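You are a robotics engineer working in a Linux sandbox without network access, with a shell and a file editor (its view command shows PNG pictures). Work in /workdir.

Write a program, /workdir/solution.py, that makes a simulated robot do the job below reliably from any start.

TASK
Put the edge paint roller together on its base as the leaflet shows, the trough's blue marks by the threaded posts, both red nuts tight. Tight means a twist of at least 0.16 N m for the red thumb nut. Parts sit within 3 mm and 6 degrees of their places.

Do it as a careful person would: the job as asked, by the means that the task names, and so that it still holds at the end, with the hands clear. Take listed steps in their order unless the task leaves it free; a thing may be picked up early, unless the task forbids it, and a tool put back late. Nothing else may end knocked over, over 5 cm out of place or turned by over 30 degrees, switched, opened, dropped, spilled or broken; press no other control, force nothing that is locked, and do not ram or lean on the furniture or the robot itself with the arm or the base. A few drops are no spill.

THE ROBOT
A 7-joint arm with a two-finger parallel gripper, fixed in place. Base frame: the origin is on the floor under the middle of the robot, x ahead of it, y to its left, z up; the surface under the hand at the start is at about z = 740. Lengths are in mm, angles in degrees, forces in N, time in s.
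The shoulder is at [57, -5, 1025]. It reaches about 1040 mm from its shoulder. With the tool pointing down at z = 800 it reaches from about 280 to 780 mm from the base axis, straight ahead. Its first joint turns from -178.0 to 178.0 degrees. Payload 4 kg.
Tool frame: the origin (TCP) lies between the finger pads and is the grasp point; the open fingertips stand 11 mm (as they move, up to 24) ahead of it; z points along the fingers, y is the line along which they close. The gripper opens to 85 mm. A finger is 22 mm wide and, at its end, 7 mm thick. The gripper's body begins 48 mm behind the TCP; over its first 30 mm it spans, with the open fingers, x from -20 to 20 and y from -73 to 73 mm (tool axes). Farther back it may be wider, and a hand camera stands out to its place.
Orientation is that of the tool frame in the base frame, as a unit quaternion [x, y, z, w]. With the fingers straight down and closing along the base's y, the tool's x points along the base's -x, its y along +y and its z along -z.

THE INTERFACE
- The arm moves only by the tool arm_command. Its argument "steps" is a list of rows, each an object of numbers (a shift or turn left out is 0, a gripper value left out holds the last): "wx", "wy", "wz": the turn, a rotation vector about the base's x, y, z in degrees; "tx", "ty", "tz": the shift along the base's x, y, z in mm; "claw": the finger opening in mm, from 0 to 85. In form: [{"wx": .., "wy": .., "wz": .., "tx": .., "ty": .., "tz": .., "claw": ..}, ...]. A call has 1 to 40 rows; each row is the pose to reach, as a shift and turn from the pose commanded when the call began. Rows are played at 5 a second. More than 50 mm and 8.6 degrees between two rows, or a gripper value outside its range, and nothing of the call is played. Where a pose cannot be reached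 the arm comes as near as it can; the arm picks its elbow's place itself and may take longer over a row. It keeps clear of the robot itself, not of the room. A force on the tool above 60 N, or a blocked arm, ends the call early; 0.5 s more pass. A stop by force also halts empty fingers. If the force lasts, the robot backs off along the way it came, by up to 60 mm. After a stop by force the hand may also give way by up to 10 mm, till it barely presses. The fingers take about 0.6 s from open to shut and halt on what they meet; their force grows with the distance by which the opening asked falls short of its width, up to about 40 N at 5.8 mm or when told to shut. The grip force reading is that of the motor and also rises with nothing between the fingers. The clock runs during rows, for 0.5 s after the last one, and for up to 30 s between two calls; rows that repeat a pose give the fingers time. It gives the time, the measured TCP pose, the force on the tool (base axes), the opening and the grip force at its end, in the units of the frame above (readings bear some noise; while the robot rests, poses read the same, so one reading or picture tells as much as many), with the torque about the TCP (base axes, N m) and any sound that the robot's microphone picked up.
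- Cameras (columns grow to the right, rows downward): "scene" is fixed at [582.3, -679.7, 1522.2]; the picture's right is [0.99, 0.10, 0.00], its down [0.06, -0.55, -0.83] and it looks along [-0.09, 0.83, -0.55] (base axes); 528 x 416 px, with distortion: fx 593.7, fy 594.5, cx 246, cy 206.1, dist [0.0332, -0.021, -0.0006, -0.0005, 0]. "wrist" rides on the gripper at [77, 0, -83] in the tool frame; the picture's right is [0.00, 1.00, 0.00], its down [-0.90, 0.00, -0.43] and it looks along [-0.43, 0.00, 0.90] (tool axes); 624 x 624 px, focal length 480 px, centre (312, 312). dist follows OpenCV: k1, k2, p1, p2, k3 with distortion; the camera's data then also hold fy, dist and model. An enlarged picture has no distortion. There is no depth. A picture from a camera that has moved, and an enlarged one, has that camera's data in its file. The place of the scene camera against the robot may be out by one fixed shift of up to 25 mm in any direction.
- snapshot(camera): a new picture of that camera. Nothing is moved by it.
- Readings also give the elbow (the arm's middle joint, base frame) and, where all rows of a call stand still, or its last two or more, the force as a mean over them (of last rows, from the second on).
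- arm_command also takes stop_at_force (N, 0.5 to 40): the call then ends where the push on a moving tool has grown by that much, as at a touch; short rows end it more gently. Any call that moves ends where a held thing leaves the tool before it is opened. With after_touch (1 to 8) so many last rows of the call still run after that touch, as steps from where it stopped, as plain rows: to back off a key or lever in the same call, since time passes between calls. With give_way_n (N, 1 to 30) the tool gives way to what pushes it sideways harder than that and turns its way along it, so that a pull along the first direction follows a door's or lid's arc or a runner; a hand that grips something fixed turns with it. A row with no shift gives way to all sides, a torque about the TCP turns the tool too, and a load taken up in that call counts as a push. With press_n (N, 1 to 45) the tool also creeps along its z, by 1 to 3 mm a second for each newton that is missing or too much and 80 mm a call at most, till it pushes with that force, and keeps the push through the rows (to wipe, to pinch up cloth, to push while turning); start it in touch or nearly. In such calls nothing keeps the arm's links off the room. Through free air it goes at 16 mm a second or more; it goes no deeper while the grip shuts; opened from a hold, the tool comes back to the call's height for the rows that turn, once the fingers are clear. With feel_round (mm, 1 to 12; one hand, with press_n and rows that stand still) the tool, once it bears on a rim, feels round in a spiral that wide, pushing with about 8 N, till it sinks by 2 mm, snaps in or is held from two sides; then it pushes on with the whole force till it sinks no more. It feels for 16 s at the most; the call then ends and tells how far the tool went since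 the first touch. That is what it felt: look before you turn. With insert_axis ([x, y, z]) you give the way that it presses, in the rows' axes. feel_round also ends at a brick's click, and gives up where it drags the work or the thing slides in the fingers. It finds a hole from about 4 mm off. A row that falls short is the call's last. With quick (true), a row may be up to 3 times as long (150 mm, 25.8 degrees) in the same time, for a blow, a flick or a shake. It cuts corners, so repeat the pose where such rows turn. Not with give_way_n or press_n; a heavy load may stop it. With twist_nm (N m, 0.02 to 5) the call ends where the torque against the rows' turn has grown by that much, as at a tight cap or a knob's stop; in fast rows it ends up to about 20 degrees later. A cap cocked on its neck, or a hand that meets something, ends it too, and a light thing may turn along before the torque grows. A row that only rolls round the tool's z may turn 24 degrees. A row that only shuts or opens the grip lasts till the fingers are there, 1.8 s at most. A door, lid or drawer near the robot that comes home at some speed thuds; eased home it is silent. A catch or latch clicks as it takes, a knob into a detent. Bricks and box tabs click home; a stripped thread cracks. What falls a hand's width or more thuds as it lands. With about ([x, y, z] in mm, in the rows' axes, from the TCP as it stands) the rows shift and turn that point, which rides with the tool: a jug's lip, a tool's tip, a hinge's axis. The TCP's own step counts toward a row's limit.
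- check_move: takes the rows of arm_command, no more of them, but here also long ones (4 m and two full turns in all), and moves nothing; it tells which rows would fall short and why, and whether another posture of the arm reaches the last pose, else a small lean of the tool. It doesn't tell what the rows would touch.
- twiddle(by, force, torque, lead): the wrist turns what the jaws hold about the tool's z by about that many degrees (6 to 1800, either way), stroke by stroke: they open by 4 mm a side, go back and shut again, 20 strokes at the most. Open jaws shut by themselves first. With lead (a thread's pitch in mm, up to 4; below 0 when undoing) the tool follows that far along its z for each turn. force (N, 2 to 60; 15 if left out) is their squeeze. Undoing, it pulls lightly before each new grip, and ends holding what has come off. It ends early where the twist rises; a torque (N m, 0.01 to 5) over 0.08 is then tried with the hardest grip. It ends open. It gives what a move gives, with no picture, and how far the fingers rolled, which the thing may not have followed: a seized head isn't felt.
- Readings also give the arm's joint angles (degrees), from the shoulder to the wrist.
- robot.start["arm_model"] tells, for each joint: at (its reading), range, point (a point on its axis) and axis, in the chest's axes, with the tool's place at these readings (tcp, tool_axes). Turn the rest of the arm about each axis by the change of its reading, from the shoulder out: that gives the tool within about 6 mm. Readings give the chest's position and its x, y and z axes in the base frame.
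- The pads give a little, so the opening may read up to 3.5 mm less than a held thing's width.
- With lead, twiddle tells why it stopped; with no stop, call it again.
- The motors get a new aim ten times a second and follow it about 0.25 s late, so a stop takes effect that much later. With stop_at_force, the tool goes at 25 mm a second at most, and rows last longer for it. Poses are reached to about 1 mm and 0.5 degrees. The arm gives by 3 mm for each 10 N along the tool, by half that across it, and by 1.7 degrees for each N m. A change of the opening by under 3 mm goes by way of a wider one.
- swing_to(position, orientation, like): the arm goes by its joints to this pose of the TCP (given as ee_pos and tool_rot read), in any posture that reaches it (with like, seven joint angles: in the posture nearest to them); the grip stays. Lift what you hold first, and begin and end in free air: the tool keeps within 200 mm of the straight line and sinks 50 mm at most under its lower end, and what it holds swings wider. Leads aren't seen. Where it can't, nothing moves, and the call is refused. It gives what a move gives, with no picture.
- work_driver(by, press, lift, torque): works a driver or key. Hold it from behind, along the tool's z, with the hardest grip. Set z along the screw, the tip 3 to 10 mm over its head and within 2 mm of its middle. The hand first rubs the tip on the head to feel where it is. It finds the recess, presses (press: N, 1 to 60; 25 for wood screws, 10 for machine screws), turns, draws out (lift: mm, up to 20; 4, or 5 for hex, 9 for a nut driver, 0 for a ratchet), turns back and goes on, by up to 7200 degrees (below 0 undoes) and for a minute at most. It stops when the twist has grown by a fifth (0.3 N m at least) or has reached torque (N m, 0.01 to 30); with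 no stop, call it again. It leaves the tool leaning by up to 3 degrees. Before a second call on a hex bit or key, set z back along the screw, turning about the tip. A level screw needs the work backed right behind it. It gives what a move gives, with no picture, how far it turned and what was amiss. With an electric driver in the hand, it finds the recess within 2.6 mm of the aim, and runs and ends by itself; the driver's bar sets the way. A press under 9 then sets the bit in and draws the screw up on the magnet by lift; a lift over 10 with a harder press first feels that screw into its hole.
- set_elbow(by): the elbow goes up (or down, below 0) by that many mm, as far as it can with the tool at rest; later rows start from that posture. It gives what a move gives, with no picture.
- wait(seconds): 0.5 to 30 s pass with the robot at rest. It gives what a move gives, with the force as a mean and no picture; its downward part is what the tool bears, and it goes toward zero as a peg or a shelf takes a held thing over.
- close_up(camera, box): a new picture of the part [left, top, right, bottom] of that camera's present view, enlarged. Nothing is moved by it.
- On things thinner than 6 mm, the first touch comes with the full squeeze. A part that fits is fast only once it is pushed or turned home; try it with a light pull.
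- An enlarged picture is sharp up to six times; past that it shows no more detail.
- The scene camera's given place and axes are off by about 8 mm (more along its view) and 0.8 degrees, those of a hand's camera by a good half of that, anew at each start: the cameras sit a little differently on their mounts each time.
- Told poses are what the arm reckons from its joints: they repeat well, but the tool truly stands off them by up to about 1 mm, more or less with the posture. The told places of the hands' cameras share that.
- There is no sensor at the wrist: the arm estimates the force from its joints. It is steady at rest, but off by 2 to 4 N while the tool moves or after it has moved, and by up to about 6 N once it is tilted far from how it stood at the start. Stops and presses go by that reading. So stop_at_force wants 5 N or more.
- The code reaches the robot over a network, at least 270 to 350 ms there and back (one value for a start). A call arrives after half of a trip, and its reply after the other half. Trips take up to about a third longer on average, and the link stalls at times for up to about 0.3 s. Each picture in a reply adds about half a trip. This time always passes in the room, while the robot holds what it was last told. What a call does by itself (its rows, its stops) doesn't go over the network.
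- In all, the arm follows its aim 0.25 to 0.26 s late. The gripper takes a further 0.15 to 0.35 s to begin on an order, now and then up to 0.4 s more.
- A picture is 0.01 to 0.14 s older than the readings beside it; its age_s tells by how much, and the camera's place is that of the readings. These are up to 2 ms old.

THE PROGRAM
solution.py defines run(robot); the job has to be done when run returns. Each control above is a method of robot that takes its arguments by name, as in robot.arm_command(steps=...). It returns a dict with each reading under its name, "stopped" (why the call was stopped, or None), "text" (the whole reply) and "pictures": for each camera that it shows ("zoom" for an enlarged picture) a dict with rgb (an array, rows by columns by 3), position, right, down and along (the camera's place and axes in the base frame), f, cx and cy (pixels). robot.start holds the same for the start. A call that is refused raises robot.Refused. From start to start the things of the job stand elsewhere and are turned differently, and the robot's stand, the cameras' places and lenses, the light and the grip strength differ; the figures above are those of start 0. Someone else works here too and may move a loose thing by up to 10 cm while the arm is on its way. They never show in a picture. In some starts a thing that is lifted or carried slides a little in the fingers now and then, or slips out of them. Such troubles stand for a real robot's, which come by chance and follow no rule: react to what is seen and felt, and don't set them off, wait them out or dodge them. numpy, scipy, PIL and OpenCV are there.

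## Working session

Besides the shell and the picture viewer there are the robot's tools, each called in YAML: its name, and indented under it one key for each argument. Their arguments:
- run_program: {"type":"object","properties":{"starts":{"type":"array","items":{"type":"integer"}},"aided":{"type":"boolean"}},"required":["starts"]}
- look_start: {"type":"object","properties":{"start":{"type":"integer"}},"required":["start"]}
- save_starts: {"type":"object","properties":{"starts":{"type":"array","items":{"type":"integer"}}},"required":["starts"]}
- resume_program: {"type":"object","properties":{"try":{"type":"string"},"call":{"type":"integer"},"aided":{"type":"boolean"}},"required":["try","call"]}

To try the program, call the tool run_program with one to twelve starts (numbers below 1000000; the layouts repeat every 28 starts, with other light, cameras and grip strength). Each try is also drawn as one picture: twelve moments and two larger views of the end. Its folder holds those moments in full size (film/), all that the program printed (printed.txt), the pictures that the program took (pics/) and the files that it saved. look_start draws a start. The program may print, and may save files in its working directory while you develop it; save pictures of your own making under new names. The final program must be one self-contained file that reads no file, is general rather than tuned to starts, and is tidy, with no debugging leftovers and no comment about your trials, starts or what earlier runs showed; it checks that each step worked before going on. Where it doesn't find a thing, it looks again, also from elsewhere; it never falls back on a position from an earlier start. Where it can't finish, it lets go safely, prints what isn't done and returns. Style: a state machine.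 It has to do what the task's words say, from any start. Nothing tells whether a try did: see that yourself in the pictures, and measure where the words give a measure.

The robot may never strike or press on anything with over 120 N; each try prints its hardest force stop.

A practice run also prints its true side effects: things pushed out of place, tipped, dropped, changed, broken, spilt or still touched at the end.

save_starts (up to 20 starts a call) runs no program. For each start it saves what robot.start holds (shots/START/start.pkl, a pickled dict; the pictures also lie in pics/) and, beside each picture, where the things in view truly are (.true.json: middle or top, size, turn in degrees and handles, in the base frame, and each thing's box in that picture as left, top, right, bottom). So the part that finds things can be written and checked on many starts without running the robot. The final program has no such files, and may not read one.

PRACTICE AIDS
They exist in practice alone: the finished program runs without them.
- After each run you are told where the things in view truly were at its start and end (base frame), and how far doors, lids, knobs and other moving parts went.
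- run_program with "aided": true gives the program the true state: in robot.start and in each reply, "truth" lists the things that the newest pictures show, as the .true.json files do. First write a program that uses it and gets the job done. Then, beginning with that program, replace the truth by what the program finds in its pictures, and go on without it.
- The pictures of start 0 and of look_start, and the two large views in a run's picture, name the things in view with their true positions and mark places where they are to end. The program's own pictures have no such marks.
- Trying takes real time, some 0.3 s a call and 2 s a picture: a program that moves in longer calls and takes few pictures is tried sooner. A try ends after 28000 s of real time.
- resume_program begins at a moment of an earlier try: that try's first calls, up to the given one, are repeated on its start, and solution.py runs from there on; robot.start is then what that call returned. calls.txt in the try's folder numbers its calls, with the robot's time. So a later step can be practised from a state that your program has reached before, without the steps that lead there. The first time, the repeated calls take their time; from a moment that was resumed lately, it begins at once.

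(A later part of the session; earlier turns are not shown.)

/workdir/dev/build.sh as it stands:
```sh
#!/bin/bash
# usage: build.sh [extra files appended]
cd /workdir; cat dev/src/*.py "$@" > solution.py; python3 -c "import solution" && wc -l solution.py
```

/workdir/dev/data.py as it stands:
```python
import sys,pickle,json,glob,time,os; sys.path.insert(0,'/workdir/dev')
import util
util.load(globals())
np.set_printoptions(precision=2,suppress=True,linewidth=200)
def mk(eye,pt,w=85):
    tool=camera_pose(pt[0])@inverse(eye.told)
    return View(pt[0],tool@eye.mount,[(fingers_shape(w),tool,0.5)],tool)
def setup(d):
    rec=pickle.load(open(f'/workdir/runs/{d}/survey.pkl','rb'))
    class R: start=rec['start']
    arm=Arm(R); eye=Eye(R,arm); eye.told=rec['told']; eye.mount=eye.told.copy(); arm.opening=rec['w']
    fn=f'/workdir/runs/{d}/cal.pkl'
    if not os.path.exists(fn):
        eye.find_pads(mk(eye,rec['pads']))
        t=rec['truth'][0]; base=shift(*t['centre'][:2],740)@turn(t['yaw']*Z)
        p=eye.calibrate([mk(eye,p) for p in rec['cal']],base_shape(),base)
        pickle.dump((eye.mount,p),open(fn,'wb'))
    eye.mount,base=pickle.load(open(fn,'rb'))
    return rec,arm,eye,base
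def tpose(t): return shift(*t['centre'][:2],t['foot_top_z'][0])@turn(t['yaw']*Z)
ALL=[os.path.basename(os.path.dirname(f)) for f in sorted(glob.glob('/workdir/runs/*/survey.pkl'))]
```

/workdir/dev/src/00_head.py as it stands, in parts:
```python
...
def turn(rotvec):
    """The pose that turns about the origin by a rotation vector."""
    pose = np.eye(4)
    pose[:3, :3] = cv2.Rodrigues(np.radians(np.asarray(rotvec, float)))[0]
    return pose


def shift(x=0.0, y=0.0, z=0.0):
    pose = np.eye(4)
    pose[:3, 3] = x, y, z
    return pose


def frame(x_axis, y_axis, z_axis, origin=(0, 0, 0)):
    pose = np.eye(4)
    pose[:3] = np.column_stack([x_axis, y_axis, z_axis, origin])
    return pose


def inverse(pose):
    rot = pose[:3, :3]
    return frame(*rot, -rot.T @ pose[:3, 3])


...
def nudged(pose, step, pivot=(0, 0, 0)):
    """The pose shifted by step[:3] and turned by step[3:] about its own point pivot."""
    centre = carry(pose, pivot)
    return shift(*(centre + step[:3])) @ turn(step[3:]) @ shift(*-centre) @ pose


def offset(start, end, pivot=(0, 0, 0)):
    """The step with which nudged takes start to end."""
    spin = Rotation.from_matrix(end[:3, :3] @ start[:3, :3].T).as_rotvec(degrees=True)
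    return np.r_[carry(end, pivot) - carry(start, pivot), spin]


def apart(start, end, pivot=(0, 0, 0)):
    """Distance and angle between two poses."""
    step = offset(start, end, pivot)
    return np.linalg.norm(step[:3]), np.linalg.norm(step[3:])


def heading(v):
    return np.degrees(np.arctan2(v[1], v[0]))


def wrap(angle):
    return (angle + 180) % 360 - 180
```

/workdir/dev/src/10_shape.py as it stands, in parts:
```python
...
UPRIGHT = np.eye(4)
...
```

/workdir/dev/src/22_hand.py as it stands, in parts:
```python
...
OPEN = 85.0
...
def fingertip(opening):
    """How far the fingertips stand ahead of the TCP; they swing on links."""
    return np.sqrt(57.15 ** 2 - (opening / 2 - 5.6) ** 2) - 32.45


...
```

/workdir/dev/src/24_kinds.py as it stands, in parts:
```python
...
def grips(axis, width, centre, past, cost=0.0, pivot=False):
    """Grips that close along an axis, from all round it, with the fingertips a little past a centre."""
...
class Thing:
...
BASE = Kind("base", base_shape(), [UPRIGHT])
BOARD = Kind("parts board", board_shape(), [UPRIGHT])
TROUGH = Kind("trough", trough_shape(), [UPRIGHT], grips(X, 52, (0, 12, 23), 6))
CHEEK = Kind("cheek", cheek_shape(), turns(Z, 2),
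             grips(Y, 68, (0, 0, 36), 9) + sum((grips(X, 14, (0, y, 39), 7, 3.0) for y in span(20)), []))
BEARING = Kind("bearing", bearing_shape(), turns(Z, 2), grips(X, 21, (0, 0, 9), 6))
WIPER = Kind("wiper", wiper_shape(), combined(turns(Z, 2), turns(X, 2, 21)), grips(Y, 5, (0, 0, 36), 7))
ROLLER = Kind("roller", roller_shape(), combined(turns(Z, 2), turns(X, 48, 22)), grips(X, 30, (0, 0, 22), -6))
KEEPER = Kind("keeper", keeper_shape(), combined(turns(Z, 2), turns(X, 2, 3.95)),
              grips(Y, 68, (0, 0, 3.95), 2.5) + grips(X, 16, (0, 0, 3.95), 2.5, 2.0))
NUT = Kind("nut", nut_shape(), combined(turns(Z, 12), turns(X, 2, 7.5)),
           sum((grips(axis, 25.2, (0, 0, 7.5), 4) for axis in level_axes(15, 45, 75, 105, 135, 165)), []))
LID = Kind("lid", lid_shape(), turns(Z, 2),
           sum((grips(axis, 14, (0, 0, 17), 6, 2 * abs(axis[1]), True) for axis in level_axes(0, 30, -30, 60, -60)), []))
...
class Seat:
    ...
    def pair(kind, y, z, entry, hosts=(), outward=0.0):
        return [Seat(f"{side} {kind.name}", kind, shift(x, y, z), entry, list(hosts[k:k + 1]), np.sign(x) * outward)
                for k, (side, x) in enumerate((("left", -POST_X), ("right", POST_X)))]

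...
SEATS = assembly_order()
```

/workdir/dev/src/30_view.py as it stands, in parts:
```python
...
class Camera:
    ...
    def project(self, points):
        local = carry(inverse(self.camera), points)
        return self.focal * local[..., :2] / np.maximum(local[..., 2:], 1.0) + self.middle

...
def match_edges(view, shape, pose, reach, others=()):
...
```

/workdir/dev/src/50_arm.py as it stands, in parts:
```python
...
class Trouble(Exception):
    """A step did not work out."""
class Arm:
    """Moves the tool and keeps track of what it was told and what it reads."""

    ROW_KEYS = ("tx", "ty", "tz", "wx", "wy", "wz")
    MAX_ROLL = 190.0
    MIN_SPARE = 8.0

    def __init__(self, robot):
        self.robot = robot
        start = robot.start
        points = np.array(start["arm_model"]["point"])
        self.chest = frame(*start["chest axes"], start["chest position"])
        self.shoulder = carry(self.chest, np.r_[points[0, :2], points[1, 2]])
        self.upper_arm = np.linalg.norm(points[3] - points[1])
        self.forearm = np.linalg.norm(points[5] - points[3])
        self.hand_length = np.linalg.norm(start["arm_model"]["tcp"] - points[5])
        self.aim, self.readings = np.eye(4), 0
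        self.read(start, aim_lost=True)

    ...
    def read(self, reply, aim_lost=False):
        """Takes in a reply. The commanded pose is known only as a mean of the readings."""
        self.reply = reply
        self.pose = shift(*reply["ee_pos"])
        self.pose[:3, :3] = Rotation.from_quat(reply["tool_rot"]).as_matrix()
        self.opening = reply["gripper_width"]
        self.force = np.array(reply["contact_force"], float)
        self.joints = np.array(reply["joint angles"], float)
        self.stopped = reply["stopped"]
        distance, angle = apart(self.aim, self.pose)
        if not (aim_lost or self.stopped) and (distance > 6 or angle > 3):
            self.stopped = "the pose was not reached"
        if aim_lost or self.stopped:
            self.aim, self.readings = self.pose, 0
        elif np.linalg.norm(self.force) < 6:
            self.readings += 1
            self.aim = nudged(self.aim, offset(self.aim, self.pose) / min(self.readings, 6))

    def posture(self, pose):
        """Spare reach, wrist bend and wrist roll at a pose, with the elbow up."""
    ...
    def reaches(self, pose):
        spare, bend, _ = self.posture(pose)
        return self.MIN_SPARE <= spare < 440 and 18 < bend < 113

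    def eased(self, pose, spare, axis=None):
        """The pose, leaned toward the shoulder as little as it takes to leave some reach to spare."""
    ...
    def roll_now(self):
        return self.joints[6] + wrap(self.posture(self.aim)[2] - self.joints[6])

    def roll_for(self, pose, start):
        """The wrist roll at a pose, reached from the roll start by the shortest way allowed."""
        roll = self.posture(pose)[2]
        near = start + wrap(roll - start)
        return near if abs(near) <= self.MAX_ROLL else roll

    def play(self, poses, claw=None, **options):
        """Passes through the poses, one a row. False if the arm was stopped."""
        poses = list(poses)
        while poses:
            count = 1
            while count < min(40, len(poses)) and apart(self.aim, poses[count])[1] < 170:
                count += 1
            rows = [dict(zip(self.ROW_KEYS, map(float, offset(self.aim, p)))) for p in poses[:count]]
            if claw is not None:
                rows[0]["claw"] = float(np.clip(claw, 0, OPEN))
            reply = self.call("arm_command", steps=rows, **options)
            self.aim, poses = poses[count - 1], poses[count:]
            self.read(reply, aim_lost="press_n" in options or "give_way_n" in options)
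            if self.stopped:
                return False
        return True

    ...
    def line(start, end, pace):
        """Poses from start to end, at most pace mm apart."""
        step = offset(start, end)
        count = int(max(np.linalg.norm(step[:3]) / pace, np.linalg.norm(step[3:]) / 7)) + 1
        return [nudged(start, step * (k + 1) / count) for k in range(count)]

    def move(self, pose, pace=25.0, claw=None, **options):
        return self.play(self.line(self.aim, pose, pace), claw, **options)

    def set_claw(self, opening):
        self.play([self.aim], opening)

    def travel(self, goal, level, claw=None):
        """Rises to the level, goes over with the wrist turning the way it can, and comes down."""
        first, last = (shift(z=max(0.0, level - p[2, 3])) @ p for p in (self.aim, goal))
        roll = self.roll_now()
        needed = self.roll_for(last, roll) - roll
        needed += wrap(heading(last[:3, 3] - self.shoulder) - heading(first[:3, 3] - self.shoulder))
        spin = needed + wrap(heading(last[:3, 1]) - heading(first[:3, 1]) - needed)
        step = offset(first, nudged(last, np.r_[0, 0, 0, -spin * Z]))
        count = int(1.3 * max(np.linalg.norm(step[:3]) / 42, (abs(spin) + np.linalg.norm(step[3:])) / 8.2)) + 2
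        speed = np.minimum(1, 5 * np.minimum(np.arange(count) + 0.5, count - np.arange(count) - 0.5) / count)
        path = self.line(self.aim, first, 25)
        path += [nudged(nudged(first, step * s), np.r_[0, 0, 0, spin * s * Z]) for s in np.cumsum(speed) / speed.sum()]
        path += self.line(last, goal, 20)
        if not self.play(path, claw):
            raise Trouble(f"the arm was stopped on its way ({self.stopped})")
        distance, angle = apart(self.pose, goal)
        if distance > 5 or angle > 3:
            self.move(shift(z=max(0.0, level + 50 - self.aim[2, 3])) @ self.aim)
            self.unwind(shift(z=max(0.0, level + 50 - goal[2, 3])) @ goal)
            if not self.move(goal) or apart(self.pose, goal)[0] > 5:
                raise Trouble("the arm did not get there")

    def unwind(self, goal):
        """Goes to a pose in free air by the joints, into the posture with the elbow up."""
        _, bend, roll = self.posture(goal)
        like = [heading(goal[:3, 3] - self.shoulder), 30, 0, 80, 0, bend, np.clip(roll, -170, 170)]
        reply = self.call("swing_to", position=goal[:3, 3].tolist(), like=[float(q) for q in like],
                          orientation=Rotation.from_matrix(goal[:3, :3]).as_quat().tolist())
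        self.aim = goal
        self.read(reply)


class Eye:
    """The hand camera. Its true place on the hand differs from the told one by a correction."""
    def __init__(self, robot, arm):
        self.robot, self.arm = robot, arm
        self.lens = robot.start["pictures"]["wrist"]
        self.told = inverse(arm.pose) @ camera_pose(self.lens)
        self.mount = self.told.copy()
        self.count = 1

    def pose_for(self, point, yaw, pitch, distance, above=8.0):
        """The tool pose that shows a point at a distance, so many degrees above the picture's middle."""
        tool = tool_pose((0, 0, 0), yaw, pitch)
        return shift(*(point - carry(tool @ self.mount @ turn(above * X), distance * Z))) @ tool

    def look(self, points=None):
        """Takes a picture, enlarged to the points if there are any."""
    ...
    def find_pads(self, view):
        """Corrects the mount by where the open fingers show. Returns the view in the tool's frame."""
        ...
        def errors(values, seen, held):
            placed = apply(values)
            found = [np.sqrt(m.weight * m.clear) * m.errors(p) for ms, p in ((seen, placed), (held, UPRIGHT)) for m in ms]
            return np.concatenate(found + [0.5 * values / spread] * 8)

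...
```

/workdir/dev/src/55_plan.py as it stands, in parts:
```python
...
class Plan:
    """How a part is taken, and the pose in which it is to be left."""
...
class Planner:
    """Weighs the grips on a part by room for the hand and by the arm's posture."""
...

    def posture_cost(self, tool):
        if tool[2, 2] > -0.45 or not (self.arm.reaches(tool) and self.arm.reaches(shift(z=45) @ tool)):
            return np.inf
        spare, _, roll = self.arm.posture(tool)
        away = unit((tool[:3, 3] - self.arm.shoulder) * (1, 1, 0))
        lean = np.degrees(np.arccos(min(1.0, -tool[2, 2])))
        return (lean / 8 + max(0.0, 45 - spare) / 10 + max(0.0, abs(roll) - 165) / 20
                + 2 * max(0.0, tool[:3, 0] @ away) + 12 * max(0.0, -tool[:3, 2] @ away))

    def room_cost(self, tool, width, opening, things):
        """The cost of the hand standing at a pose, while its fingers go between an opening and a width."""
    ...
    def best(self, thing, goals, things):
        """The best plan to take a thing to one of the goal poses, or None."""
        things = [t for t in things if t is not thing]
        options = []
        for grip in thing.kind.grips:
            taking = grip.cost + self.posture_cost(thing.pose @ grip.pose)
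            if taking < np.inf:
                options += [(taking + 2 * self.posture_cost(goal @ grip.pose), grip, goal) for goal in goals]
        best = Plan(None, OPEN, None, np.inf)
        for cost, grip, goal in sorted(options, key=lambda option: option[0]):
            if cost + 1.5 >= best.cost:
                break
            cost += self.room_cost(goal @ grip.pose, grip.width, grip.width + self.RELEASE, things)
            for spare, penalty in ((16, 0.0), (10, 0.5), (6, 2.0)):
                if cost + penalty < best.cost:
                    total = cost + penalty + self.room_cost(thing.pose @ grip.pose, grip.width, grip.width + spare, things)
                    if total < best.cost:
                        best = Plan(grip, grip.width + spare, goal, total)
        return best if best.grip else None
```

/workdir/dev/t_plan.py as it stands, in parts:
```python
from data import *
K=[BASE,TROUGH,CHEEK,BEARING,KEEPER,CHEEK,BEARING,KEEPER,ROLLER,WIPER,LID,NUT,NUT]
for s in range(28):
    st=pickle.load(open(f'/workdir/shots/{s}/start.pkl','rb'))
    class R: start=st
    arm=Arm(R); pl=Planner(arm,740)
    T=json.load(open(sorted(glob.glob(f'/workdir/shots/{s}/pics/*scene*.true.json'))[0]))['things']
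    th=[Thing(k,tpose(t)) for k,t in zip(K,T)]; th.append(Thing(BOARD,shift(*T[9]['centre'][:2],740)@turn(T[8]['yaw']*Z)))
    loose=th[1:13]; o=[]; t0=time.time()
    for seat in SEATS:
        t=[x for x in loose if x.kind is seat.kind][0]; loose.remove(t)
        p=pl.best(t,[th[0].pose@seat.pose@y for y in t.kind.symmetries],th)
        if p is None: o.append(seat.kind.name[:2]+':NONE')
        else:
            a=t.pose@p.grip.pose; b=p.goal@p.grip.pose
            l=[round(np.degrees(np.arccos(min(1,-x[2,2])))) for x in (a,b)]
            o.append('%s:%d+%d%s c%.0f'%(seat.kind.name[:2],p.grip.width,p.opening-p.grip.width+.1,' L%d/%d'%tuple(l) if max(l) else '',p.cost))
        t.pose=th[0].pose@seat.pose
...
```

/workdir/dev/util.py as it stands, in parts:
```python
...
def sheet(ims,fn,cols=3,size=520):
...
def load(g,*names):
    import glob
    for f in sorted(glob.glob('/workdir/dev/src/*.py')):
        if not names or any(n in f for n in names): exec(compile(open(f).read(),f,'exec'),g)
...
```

```bash
cd /workdir && python3 - <<'E'
f='dev/src/50_arm.py'; s=open(f).read()
s=s.replace("MIN_SPARE = 8.0","MIN_SPARE = 4.0")
a=s.index("    def travel(self"); b=s.index("    def unwind(self")
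s=s[:a]+'''    def travel(self, goal, level, claw=None):
        """Rises to the level, goes over with the wrist turning the way it can, and comes down."""
        first, last = (shift(z=max(0.0, level - p[2, 3])) @ p for p in (self.aim, goal))
        roll = self.roll_now()
        needed = self.roll_for(last, roll) - roll
        needed += wrap(heading(last[:3, 3] - self.shoulder) - heading(first[:3, 3] - self.shoulder))
        *_, sine, cosine = Rotation.from_matrix(last[:3, :3] @ first[:3, :3].T).as_quat()
        spin = needed + wrap(2 * heading((cosine, sine)) - needed)
        step = offset(first, nudged(last, np.r_[0, 0, 0, -spin * Z]))
        count = int(1.3 * max(np.linalg.norm(step[:3]) / 36, (abs(spin) + np.linalg.norm(step[3:])) / 8.2)) + 2
        speed = np.minimum(1, 5 * np.minimum(np.arange(count) + 0.5, count - np.arange(count) - 0.5) / count)
        path = self.line(self.aim, first, 20)
        path += [nudged(nudged(first, step * s), np.r_[0, 0, 0, spin * s * Z]) for s in np.cumsum(speed) / speed.sum()]
        path += self.line(last, goal, 15)
        if not self.play(path, claw):
            raise Trouble(f"the arm was stopped on its way ({self.stopped})")

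'''+s[b:]
a=s.index("    def play(self"); b=s.index("        while poses:")
s=s[:a]+'''    def play(self, path, claw=None, **options):
        """Passes through the poses of a path, one a row. False if the arm was stopped."""
        path = [self.aim] + [self.eased(pose, 0.0) for pose in path]
        poses = [pose for start, end in zip(path, path[1:]) for pose in self.line(start, end, 48)]
'''+s[b:]
s=s.replace("np.linalg.norm(step[3:]) / 7)) + 1","np.linalg.norm(step[3:]) / 8.3)) + 1")
open(f,'w').write(s)

f='dev/src/55_plan.py'; s=open(f).read()
a=s.index("    def posture_cost(self"); b=s.index("        spare, _, roll")
s=s[:a]+'''    def taking_pose(self, thing, grip):
        """The tool pose for a grip. At the end of its reach the hand leans a little sideways."""
        tool = thing.pose @ grip.pose
        if self.arm.posture(tool)[0] >= self.arm.MIN_SPARE + 2:
            return tool
        lean = offset(tool, self.arm.eased(tool, self.arm.MIN_SPARE + 2, tool[:3, 0]))
        return nudged(tool, lean, (fingertip(grip.width) - 5) * Z)

    def taking_cost(self, thing, grip):
        if (thing.pose @ grip.pose)[2, 2] > -0.45:
            return np.inf
        tool = self.taking_pose(thing, grip)
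        skew = apart(tool, thing.pose @ grip.pose)[1]
        return grip.cost + 1.5 * skew + self.posture_cost(tool) if skew <= 10 else np.inf

    def posture_cost(self, tool):
        if tool[2, 2] > -0.45 or not self.arm.reaches(tool):
            return np.inf
'''+s[b:]
s=s.replace("max(0.0, 45 - spare) / 10","max(0.0, 25 - spare) / 6")
s=s.replace("taking = grip.cost + self.posture_cost(thing.pose @ grip.pose)","taking = self.taking_cost(thing, grip)")
s=s.replace('''                    total = cost + penalty + self.room_cost(thing.pose @ grip.pose, grip.width, grip.width + spare, things)''','''                    tool = self.taking_pose(thing, grip)
                    total = cost + penalty + self.room_cost(tool, grip.width, grip.width + spare, things)''')
open(f,'w').write(s)
E
cd dev; sed -i 's|a=t.pose@p.grip.pose|a=pl.taking_pose(t,p.grip)|; s|if p is None: o.append|if p is not None and p.cost<7: pass\n        elif p is None: o.append|' t_plan.py; python3 t_plan.py
```

```text
0  2.7s
1 be:21+16 L8/8 c8 2.0s
2  1.6s
3  1.8s
4  2.5s
5  2.4s
6  2.5s
7 be:NONE 2.1s
8  2.3s
9  1.9s
10  2.2s
11  2.3s
12  2.4s
13 ch:68+16 L8/8 c8 2.0s
14  2.1s
15 be:21+10 L7/0 c17 2.3s
16  1.8s
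17  1.5s
18  2.3s
19  2.0s
20 ch:68+16 L8/8 c8 2.5s
21 be:21+16 L15/15 c13 2.7s
22  2.3s
23  2.3s
24  2.4s
25  2.4s
26  2.3s
27 ch:68+16 L15/15 c10 2.5s
```

```bash
cd /workdir && cat > dev/src/60_bench.py <<'E'
# ---------------------------------------------------------------- the bench

ON_TABLE = (2.0, 2.0, 0.4, 0.1, 0.1, 3.0)
IN_SEAT = (1.0, 1.0, 0.2, 0.3, 0.3, 1.5)
IN_HAND = (2.0, 2.0, 0.4, 0.7, 1.0, 4.0)
LOOSELY = (2.0, 2.0, 2.0, 3.0, 3.0, 3.0)


class Bench:
    """What is known of the things on the table."""

    def __init__(self, arm, eye):
        self.arm, self.eye = arm, eye
        self.table = 740.0
        self.base = None
        self.things = []
        self.fitted = {}

    def loose(self, kind):
        return [t for t in self.things if t.kind is kind and t not in self.fitted.values()]

    def blockers(self, thing):
        """What may hide parts of a thing."""
        return [(t.kind.shape, t.pose, -0.3) for t in self.things
                if t is not thing and np.linalg.norm(t.middle - thing.middle) < 170]

    def level(self, pose):
        return shift(*pose[:2, 3], self.table) @ turn(heading(pose[:3, 0]) * Z)

    def move_base(self, pose):
        change = pose @ inverse(self.base.pose)
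        for thing in (self.base, *self.fitted.values()):
            thing.pose = change @ thing.pose

    def follow_base(self, view):
        """Fits the base, with all that is on it, to a view. False if it isn't there."""
        self.move_base(self.level(self.base.pose))
        pose, share = track(view, BASE.shape, self.base.pose, 4, (1, 1, 0.5, 0.1, 0.1, 0.5), self.blockers(self.base))
        if share > 0.55:
            self.move_base(pose)
        return share > 0.55

    def seat_pose(self, seat, view=None):
        """Where a seat is. Parts that guide it have some play; a view tells how they stand."""
        pose = self.base.pose @ seat.pose
        if not seat.hosts:
            return pose
        hosts = [self.fitted[host] for host in seat.hosts]
        for host in hosts if view else ():
            found, share = track(view, host.kind.shape, host.pose, 2, IN_SEAT, self.blockers(host))
            if share > 0.5:
                host.pose = found
        planned = np.vstack([carry(self.base.pose @ host.pose, host.kind.shape.hull) for host in seat.hosts])
        actual = np.vstack([host.hull for host in hosts])
        before, after = (points[:, 0] + 1j * points[:, 1] for points in (planned, actual))
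        spin = np.angle(np.vdot(before - before.mean(), after - after.mean()), deg=True)
        return shift(*actual.mean(axis=0)[:2]) @ turn(spin * Z) @ shift(*-planned.mean(axis=0)[:2]) @ pose

    def calibrate(self):
        """Looks at the base from several sides to fit the camera's mount and the table's height."""
        outward = heading(self.base.middle - self.arm.shoulder)
        views = []
        for yaw, pitch, distance in ((-215, 10, 330), (-150, 25, 300), (-100, 10, 250), (-40, -10, 270), (-290, -5, 260)):
            pose = self.eye.pose_for(self.base.middle, outward + yaw, pitch, distance)
            self.arm.travel(pose, self.table + 150, OPEN)
            views.append(self.eye.look(self.base.hull))
        whole = self.eye.look()
        self.eye.find_pads(whole)
        self.base.pose = self.eye.calibrate([whole] + views, BASE.shape, self.base.pose)
        self.table = self.base.pose[2, 3]


E
cat > dev/src/70_job.py <<'E'
# ------------------------------------------------------------------ the job

class Job:
    """The state machine. Each state is a method that returns the next one."""

    def __init__(self, robot):
        self.arm = Arm(robot)
        self.eye = Eye(robot, self.arm)
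        self.bench = Bench(self.arm, self.eye)
        self.seat = self.part = self.plan = self.held = None

    def run(self):
        state = self.begin
        while state:
            state = state()

    def begin(self):
        self.bench.find_base()
        self.bench.calibrate()
        self.planner = Planner(self.arm, self.bench.table)
        self.bench.survey()
        return self.choose

    def choose(self):
        self.seat = next((seat for seat in SEATS if seat not in self.bench.fitted), None)
        if self.seat is None:
            return None
        goals = [self.bench.seat_pose(self.seat) @ s for s in self.seat.kind.symmetries]
        plans = [(part, self.planner.best(part, goals, self.bench.things)) for part in self.bench.loose(self.seat.kind)]
        self.part, self.plan = min(((part, plan) for part, plan in plans if plan), key=lambda pair: pair[1].cost)
        return self.approach

    def approach(self):
        part, shape = self.part, self.part.kind.shape
        above = shift(z=45) @ self.planner.taking_pose(part, self.plan.grip)
        self.arm.travel(above, self.bench.table + 135, self.plan.opening)
        view = self.eye.look(part.middle + 1.3 * (part.hull - part.middle))
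        pose, share = track(view, shape, part.pose, 5, ON_TABLE, self.bench.blockers(part), swing=6)
        if share < 0.5:
            raise Trouble("part not there")
        part.pose = pose
        return self.grasp

    def grasp(self):
        grip = self.plan.grip
        tool = self.planner.taking_pose(self.part, grip)
        path = Arm.line(self.arm.aim, shift(z=25) @ tool, 5) + Arm.line(shift(z=25) @ tool, tool, 4)
        if not self.arm.play(path, stop_at_force=9):
            raise Trouble("touched")
        self.arm.set_claw(grip.width - 10)
        if not -4 < self.arm.opening - grip.width < 2:
            raise Trouble("missed")
        self.held = inverse(grip.pose)
        return self.carry

    def hand_height(self):
        return self.arm.pose[2, 3] - carry(self.arm.pose @ self.held, self.part.kind.shape.hull)[:, 2].min()

    def tool_for(self, height):
        return shift(z=height) @ self.plan.goal @ inverse(self.held)

    def carry(self):
        self.arm.move(shift(z=20) @ self.arm.aim, 7)
        self.arm.travel(self.tool_for(self.seat.entry + 10), self.bench.table + 98 + self.hand_height())
        self.tries = 0
        return self.align

    def align(self):
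        part, shape = self.part, self.part.kind.shape
        if self.arm.opening < self.plan.grip.width - 4.5:
            raise Trouble("lost")
        view = self.eye.look(np.vstack([carry(self.arm.pose @ self.held, shape.hull), carry(self.plan.goal, shape.hull),
                                        *(self.bench.fitted[h].hull for h in self.seat.hosts),
                                        carry(self.plan.goal, 45 * np.vstack([X, Y, -X, -Y]))]))
        part.pose, share = track(view, shape, view.tool @ self.held, 8, IN_HAND, (), view.tool @ frame(X, Z, -Y), 12)
        if share < 0.4:
            raise Trouble("part not seen in hand")
        self.held = inverse(view.tool) @ part.pose
        if not self.bench.follow_base(view):
            raise Trouble("base not there")
        seat = self.bench.seat_pose(self.seat, view)
        self.plan.goal = min((seat @ s for s in part.kind.symmetries), key=lambda goal: apart(goal, part.pose)[1])
        step = offset(part.pose, self.plan.goal, shape.centre)
        if np.linalg.norm(step[:2]) > 2.5 or np.linalg.norm(step[3:]) > 3:
            self.arm.move(self.tool_for(self.seat.entry + 7), 4)
            return self.align
        return self.insert

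    def height(self):
        return offset(self.plan.goal, self.arm.pose @ self.held, self.part.kind.shape.centre)[2]

    def insert(self):
        entry = self.seat.entry
        self.tries += 1
        stations = [self.arm.aim] + [self.tool_for(h) for h in (entry + 3, entry - 4, min(3, entry - 4), -0.5)]
        path = [p for a, b, pace in zip(stations, stations[1:], (2, 1.5, 4, 1.5)) for p in Arm.line(a, b, pace)]
        self.arm.play(path, stop_at_force=7)
        if self.part.kind is NUT:
            return self.tighten
        if self.height() > 1.5:
            if self.tries > 4:
                raise Trouble("does not go in")
            self.arm.move(shift(z=entry + 6 - self.height()) @ self.arm.aim, 6)
            return self.align
        return self.release

    def tighten(self):
        return None

    def release(self):
        self.arm.set_claw(self.plan.grip.width + Planner.RELEASE)
        self.part.pose = self.plan.goal
        self.arm.move(shift(z=45) @ self.arm.aim, 10)
        return self.verify

    def verify(self):
        part = self.part
        view = self.eye.look(np.vstack([part.hull, carry(part.pose, 50 * np.vstack([X, Y, -X, -Y]))]))
        self.bench.follow_base(view)
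        part.pose, share = track(view, part.kind.shape, part.pose, 3, IN_SEAT, self.bench.blockers(part))
        self.bench.fitted[self.seat] = part
        return self.choose


def run(robot):
    Job(robot).run()
E
cat > dev/x_log.py <<'E'


# ---- dev logging
import sys, pickle, time
sys.path.insert(0,'/workdir/dev')
import util as _u
np.set_printoptions(precision=2,suppress=True,linewidth=220)
_L=dict(f=None,n=0,view=None,items=[],job=None,calls=0)
def log(*a):
    if _L['f'] is None: _L['f']=open('log.txt','w')
    print(*a,file=_L['f'],flush=True)
def _flush():
    v=_L['view']
    if v is not None:
        im=v.rgb.copy()
        for shape,pose,others in _L['items']:
            m=match_edges(v,shape,pose,3,others)
            if m is None: continue
            px=v.project(carry(pose,m.points)); ok=(np.abs(m.errors(pose))<1.3)&(m.clear>0)
            for p,o in zip(px,ok): cv2.circle(im,tuple(np.round(p*16).astype(int).tolist()),18,(0,255,0) if o else (255,0,255),-1,cv2.LINE_AA,4)
        cv2.putText(im,str(_L['n']),(5,25),0,.8,(255,255,0),2)
        cv2.imwrite('v%03d.jpg'%_L['n'],im[...,::-1],[1,88])
    _L['view']=None; _L['items']=[]
_look=Eye.look
def _look2(self,*a,**k):
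    _flush(); v=_look(self,*a,**k); _L['n']+=1; _L['view']=v; _L['calls']+=1; j=_L['job']
    pickle.dump(dict(picture=dict(v.picture,rgb=cv2.imencode('.png',v.rgb)[1]),camera=v.camera,tool=v.tool,opening=self.arm.opening,table=j.bench.table,held=j.held,things=[(t.kind.name,t.pose) for t in j.bench.things]),open('v%03d.pkl'%_L['n'],'wb'))
    return v
Eye.look=_look2
_track=track
_names={id(k.shape):k.name for k in (BASE,BOARD,TROUGH,CHEEK,BEARING,WIPER,ROLLER,KEEPER,NUT,LID)}
def track(view,shape,pose,reach,freedom,others=(),axes=UPRIGHT,swing=0.0):
    p,s=_track(view,shape,pose,reach,freedom,others,axes,swing)
    if view is _L['view']:
        _L['items'].append((shape,p,others)); d=offset(pose,p,shape.centre); A=(axes if axes is not UPRIGHT else pose)[:3,:3]
        log('     v%d track %s %.2f'%(_L['n'],_names.get(id(shape)),s),np.r_[d[:3]@A,d[3:]@A])
    return p,s
_call=Arm.call
def _call2(self,control,**k):
    r=_call(self,control,**k); _L['calls']+=1
    o={a:b for a,b in k.items() if a not in('steps','position','orientation','like')}
    if o or r['stopped'] or 'sound' in r['text'].lower() or len(k.get('steps',[0,0]))==1:
        log('     #%d'%_L['calls'],control,o,'stop:',r['stopped'],'z',r['ee_pos'][2],'F',r['contact_force'],'w',r['gripper_width'],r['finger_force'],{a:b for a,b in r.items() if a not in _KNOWN})
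    return r
_KNOWN=('ee_pos','tool_rot','contact_force','ft_torque','gripper_width','finger_force','joint angles','elbow','clock','stopped','text','pictures','chest position','chest axes','truth','mean force',"joints allow a turn about the tool's z of")
Arm.call=_call2
def _wrap(name):
    f=getattr(Job,name)
    @functools.wraps(f)
    def g(self):
        _L['job']=self
        if name in('choose','align','tighten'):
            pickle.dump(_dump(self),open('s%03d.pkl'%_L['calls'],'wb'))
        log('#%d t=%.0f %s [%s] w=%.1f'%(_L['calls'],self.arm.reply['clock'],name,self.seat and self.seat.name,self.arm.opening),'h=%.1f'%self.height() if self.held is not None else '')
        try: return f(self)
        except Trouble as e: log('  TROUBLE',e); raise
        finally: _flush()
    setattr(Job,name,g)
def _dump(j):
    b=j.bench; T=b.things
    return dict(calls=_L['calls'],mount=j.eye.mount,told=j.eye.told,count=j.eye.count,aim=j.arm.aim,table=b.table,things=[(t.kind.name,t.pose) for t in T],fitted={s.name:T.index(t) for s,t in b.fitted.items()},
        seat=j.seat and j.seat.name,part=T.index(j.part) if j.part in T else None,held=j.held,
        plan=j.plan and j.part and j.plan.grip in j.part.kind.grips and (j.part.kind.grips.index(j.plan.grip),j.plan.opening,j.plan.goal,j.plan.cost))
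def _restore(j,fn):
    d=pickle.load(open(fn,'rb')); K={k.name:k for k in (BASE,BOARD,TROUGH,CHEEK,BEARING,WIPER,ROLLER,KEEPER,NUT,LID)}; S={s.name:s for s in SEATS}
    b=j.bench; _L['calls']=d['calls']; _L['job']=j; j.eye.mount,j.eye.told,j.eye.count,j.arm.aim,b.table=d['mount'],d['told'],d['count'],d['aim'],d['table']; j.arm.readings=6
    b.things=[Thing(K[n],p) for n,p in d['things']]; b.base=[t for t in b.things if t.kind is BASE][0]; b.fitted={S[n]:b.things[i] for n,i in d['fitted'].items()}
    j.planner=Planner(j.arm,b.table); j.seat=S.get(d['seat']); j.held=d['held']
    if d['part'] is not None: j.part=b.things[d['part']]
    if d['plan']: j.plan=Plan(j.part.kind.grips[d['plan'][0]],*d['plan'][1:])
import inspect as _i
for _n,_f in list(vars(Job).items()):
    if callable(_f) and _n not in('run','__init__','height','hand_height') and _f.__code__.co_argcount==1: _wrap(_n)
E
cat > dev/x_truth.py <<'E'


def _tp(t,table): return shift(*t['centre'][:2],t['foot_top_z'][0]-740+table)@turn(t['yaw']*Z)
def _find_base(self):
    self.base=Thing(BASE,_tp(self.arm.robot.start['truth'][0],740)); self.things=[self.base]
    self.arm.unwind(self.eye.pose_for(self.base.middle,heading(self.base.middle-self.arm.shoulder)-180,25,370,0))
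def _survey(self):
    T=self.arm.robot.start['truth']
    self.things+=[Thing(k,_tp(t,self.table)) for k,t in zip([TROUGH,CHEEK,BEARING,KEEPER,CHEEK,BEARING,KEEPER,ROLLER,WIPER,LID,NUT,NUT],T[1:])]
    self.things.append(Thing(BOARD,shift(*T[9]['centre'][:2],self.table)@turn(T[8]['yaw']*Z)))
Bench.find_base=_find_base; Bench.survey=_survey
E
dev/build.sh dev/x_log.py dev/x_truth.py
```

```text
1310 solution.py
```

run_program:
  starts: [2]
  aided: true

```text
start 2: the program crashed; ended at 231 s after 84 calls; force stops 0; side effects: none; picture: runs/013_start2/film.png
truly, at the start (base frame, mm): roller base middle [508.0, 337.0, 780.0], turned 120.0 degrees; white paint trough middle [320.0, 269.0, 755.0], turned -110.0 degrees; roller cheek middle [415.0, 459.0, 763.0], turned 13.0 degrees; brass bearing middle [253.0, 408.0, 748.0], turned 4.0 degrees; black bearing keeper middle [531.0, 106.0, 758.0], turned -43.0 degrees; roller cheek middle [290.0, 445.0, 763.0], turned -131.0 degrees; brass bearing middle [456.0, 187.0, 748.0], turned -100.0 degrees; black bearing keeper middle [577.0, 62.0, 758.0], turned -43.0 degrees; grooved roller middle [667.0, 204.0, 768.0], turned -43.0 degrees; blue wiper middle [609.0, 143.0, 767.0], turned 47.0 degrees; trough lid middle [400.0, 206.0, 752.0], turned 40.0 degrees; red thumb nut middle [469.0, 45.0, 747.0], turned -80.0 degrees; red thumb nut middle [520.0, 10.0, 747.0], turned -12.0 degrees; roller parts board middle [609.0, 143.0, 750.0], turned -43.0 degrees
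truly, at the end (base frame, mm): roller base middle [508.0, 337.0, 780.0], turned 120.0 degrees; white paint trough middle [508.0, 337.0, 769.0], turned 120.0 degrees; roller cheek middle [517.0, 294.0, 777.0], turned 120.0 degrees; brass bearing middle [517.0, 294.0, 792.0], turned -60.0 degrees; black bearing keeper middle [531.0, 106.0, 758.0], turned -43.0 degrees; roller cheek middle [476.0, 367.0, 777.0], turned -60.0 degrees; brass bearing middle [476.0, 367.0, 792.0], turned -60.0 degrees; black bearing keeper middle [577.0, 62.0, 758.0], turned -43.0 degrees; grooved roller middle [667.0, 204.0, 768.0], turned -43.0 degrees; blue wiper middle [608.0, 142.0, 767.0], turned 46.0 degrees; trough lid middle [400.0, 206.0, 752.0], turned 40.0 degrees; red thumb nut middle [469.0, 45.0, 747.0], turned -80.0 degrees; red thumb nut middle [520.0, 10.0, 747.0], turned -12.0 degrees; roller parts board middle [609.0, 143.0, 750.0], turned -43.0 degrees; leaflet middle [689.0, 451.0, 873.0], turned -44.0 degrees
Traceback (most recent call last):
  File "solution.py", line 1226, in run
    Job(robot).run()
    ~~~~~~~~~~~~~~^^
  File "solution.py", line 1115, in run
    state = state()
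  File "solution.py", line 1281, in g
    try: return f(self)
                ~^^^^^^
  File "solution.py", line 1164, in carry
    self.arm.travel(self.tool_for(self.seat.entry + 10), self.bench.table + 98 + self.hand_height())
    ~~~~~~~~~~~~~~~^^^^^^^^^^^^^^^^^^^^^^^^^^^^^^^^^^^^^^^^^^^^^^^^^^^^^^^^^^^^^^^^^^^^^^^^^^^^^^^^^
  File "solution.py", line 849, in travel
    raise Trouble(f"the arm was stopped on its way ({self.stopped})")
<run_path>.Trouble: the arm was stopped on its way (stopped in row 1: the held thing left the tool; the commanded pose is now the measured one)
```

```bash
cd /workdir && cut -c1-200 runs/013_start2/log.txt | grep -v "^ *v[1-6] "; cat > dev/sh.py <<'E'
import sys,cv2,glob; sys.path.insert(0,'/workdir/dev')
import util
d=sorted(glob.glob('/workdir/runs/'+sys.argv[1]))[-1]; size=int(sys.argv[2]); ns=[]
for a in sys.argv[3:]:
    ns+=list(range(int(a.split('-')[0]),int(a.split('-')[-1])+1))
ims=[cv2.imread(d+'/v%03d.jpg'%n)[...,::-1] for n in ns]
util.sheet(ims,'/workdir/dev/o.png',min(len(ims),1900//size),size)
E
python3 dev/sh.py 013_start2 460 7-10 11-13 16-18 22 23 2>&1 | tail -1 
```

```text
#0 t=0 begin [None] w=85.2 
#13 t=35 choose [None] w=85.2 
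#13 t=35 approach [trough] w=85.2 
     v7 track trough 0.92 [ 0.65  0.19  0.17  0.03 -0.01  0.15]
#15 t=42 grasp [trough] w=68.0 
     #16 arm_command {'stop_at_force': 9} stop: None z 777.8 F [-1.4, -0.2, -0.8] w 68.0 0.1 {}
     #17 arm_command {} stop: None z 778.0 F [-1.4, 1.2, -0.8] w 52.0 20.5 {}
#17 t=48 carry [trough] w=52.0 h=-13.9
#19 t=57 align [trough] w=52.0 h=15.6
     v8 track trough 0.89 [-0.13  6.14  0.01  0.   -0.06 -6.07]
     v8 track base 0.97 [-0.01 -0.18 -0.2   0.05 -0.01  0.04]
     #21 arm_command {} stop: None z 809.7 F [0.4, 0.0, -1.1] w 52.0 20.2 {}
#21 t=58 align [trough] w=52.0 h=13.3
     v9 track trough 0.82 [-0.15 -0.25  0.01  0.02  0.02  0.38]
     v9 track base 0.97 [ 0.08  0.08 -0.06  0.04 -0.   -0.03]
#22 t=58 insert [trough] w=52.0 h=13.4
     #23 arm_command {'stop_at_force': 7} stop: None z 796.9 F [-1.7, 0.5, 1.1] w 52.0 19.9 {}
#23 t=62 release [trough] w=52.0 h=0.6
     #24 arm_command {} stop: None z 795.8 F [-2.1, 0.8, 0.6] w 58.4 0.1 {}
#25 t=66 verify [trough] w=58.4 h=44.7
     v10 track base 0.81 [-0.15 -0.17 -0.15  0.08  0.01 -0.01]
     v10 track trough 0.86 [-0.13  0.29  0.23  0.15 -0.02  0.15]
#26 t=66 choose [trough] w=58.4 h=44.7
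#26 t=66 approach [left cheek] w=58.4 h=44.8
     v11 track cheek 0.85 [ 0.04 -0.34 -0.03 -0.02 -0.01 -0.01]
#30 t=82 grasp [left cheek] w=84.4 h=31.1
     #31 arm_command {'stop_at_force': 9} stop: None z 783.8 F [0.9, -1.2, -0.7] w 84.4 0.1 {}
     #32 arm_command {} stop: None z 784.1 F [-0.8, -1.1, -2.3] w 68.0 20.7 {}
#32 t=87 carry [left cheek] w=68.0 h=-13.9
#35 t=99 align [left cheek] w=68.0 h=76.3
     v12 track cheek 0.92 [ 0.03 -0.    0.07  0.08  0.15 -0.12]
     v12 track base 0.89 [ 0.22  0.12 -0.3   0.02 -0.03 -0.01]
#36 t=99 insert [left cheek] w=68.0 h=76.5
     #37 arm_command {'stop_at_force': 7} stop: None z 798.2 F [-1.1, -0.9, 0.5] w 68.0 21.2 {}
#37 t=106 release [left cheek] w=68.0 h=0.4
     #38 arm_command {} stop: None z 797.3 F [-0.1, -0.3, 0.5] w 74.8 0.0 {}
#39 t=110 verify [left cheek] w=74.8 h=44.7
     v13 track base 0.81 [ 0.29 -0.2  -0.38  0.05 -0.09 -0.15]
     v13 track cheek 0.90 [ 0.28  0.3   0.23  0.07 -0.09  0.1 ]
#40 t=110 choose [left cheek] w=74.8 h=44.7
#40 t=110 approach [right cheek] w=74.8 h=44.7
     v14 track cheek 0.86 [ 0.77  0.08 -0.07 -0.    0.01  0.02]
#43 t=123 grasp [right cheek] w=84.8 h=31.1
     #44 arm_command {'stop_at_force': 9} stop: None z 783.7 F [-1.0, -1.0, -2.4] w 84.8 0.0 {}
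     #45 arm_command {} stop: None z 784.1 F [-2.2, -0.8, 0.2] w 68.0 22.1 {}
#45 t=128 carry [right cheek] w=68.0 h=-13.7
#48 t=142 align [right cheek] w=68.0 h=77.0
     v15 track cheek 0.96 [-0.39  0.13  0.01 -0.04 -0.08 -0.03]
     v15 track base 0.87 [-0.39 -0.15 -0.21  0.02  0.04  0.12]
#49 t=142 insert [right cheek] w=68.0 h=76.8
     #50 arm_command {'stop_at_force': 7} stop: None z 798.3 F [-0.7, -1.6, 0.4] w 68.0 21.8 {}
#50 t=149 release [right cheek] w=68.0 h=0.3
     #51 arm_command {} stop: None z 797.3 F [-0.4, -2.5, 1.5] w 74.8 0.0 {}
#52 t=152 verify [right cheek] w=74.8 h=44.6
     v16 track base 0.91 [-0.04  0.15  0.01 -0.03  0.03  0.  ]
     v16 track cheek 0.90 [ 0.18 -0.05  0.09  0.03  0.11 -0.23]
#53 t=152 choose [right cheek] w=74.8 h=44.6
#53 t=152 approach [left bearing] w=74.8 h=14.3
     v17 track bearing 0.97 [-0.75  0.43 -0.33  0.01  0.01  0.1 ]
#55 t=157 grasp [left bearing] w=36.8 h=-15.5
     #56 arm_command {'stop_at_force': 9} stop: None z 767.3 F [0.9, -0.4, -3.8] w 36.8 0.0 {}
     #57 arm_command {} stop: None z 767.3 F [0.6, -0.6, -1.6] w 20.8 21.6 {}
#57 t=162 carry [left bearing] w=20.8 h=-44.2
#59 t=168 align [left bearing] w=20.8 h=25.6
     v18 track bearing 0.94 [ 0.47  0.04 -0.02  0.07  0.02  0.13]
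     v18 track base 0.93 [-0.07 -0.22 -0.03  0.07 -0.04  0.09]
     v18 track cheek 1.00 [ 0.33  0.29  0.05 -0.06  0.07 -0.17]
#60 t=168 insert [left bearing] w=20.8 h=25.6
     #61 arm_command {'stop_at_force': 7} stop: None z 811.2 F [-0.2, -0.8, -0.6] w 20.8 21.7 {}
#61 t=172 release [left bearing] w=20.8 h=-0.3
     #62 arm_command {} stop: None z 811.2 F [-0.1, -0.5, -0.5] w 26.8 0.0 {}
#63 t=176 verify [left bearing] w=26.4 h=44.5
     v19 track base 0.84 [ 0.24  0.12 -0.25  0.05 -0.02  0.05]
     v19 track bearing 0.87 [-0.35 -0.15  0.   -0.01  0.08 -0.29]
#64 t=176 choose [left bearing] w=26.4 h=44.5
#64 t=176 approach [right bearing] w=26.4 h=44.7
     v20 track bearing 0.92 [ 0.54  0.   -0.28  0.01 -0.01  0.35]
#67 t=190 grasp [right bearing] w=36.4 h=0.7
     #68 arm_command {'stop_at_force': 9} stop: None z 767.6 F [0.2, -1.1, 0.5] w 36.4 0.0 {}
     #69 arm_command {} stop: None z 767.4 F [-1.0, -0.8, -1.3] w 21.2 21.9 {}
#69 t=195 carry [right bearing] w=21.2 h=-43.8
#71 t=200 align [right bearing] w=21.2 h=25.0
     v21 track bearing 0.91 [-0.72 -0.01 -0.01  0.36 -0.41  0.2 ]
     v21 track base 0.89 [-0.56 -0.24 -0.17  0.04  0.02 -0.15]
     v21 track cheek 0.98 [ 0.12 -0.05  0.17  0.03 -0.14  0.01]
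#72 t=200 insert [right bearing] w=21.2 h=24.9
     #73 arm_command {'stop_at_force': 7} stop: None z 811.5 F [-2.1, -3.1, -0.3] w 21.2 22.4 {}
#73 t=204 release [right bearing] w=21.2 h=0.2
     #74 arm_command {} stop: None z 811.2 F [1.0, -1.2, 0.7] w 26.4 0.1 {}
#75 t=208 verify [right bearing] w=26.8 h=44.8
     v22 track base 0.87 [ 0.39 -0.05 -0.15  0.03  0.04 -0.08]
     v22 track bearing 0.89 [-0.04  0.35  0.08 -0.05 -0.01  0.22]
#76 t=208 choose [right bearing] w=26.8 h=44.8
#76 t=208 approach [wiper] w=26.8 h=71.8
     v23 track wiper 0.89 [-0.83 -0.08 -0.11  0.03 -0.   -0.02]
#80 t=223 grasp [wiper] w=20.4 h=60.4
     #81 arm_command {'stop_at_force': 9} stop: None z 799.3 F [-1.8, -0.7, -0.9] w 20.4 0.1 {}
     #82 arm_command {} stop: None z 799.8 F [0.2, -1.8, -0.9] w 4.8 19.5 {}
#82 t=229 carry [wiper] w=4.8 h=-10.7
     #84 arm_command {} stop: stopped in row 1: the held thing left the tool; the commanded pose is now the measured one z 820.1 F [1.3, -1.2, 1.7] w 0.0 18.2 {'stopped in row 1': 'the held thing left
  TROUBLE the arm was stopped on its way (stopped in row 1: the held thing left the tool; the commanded pose is now the measured one)
```

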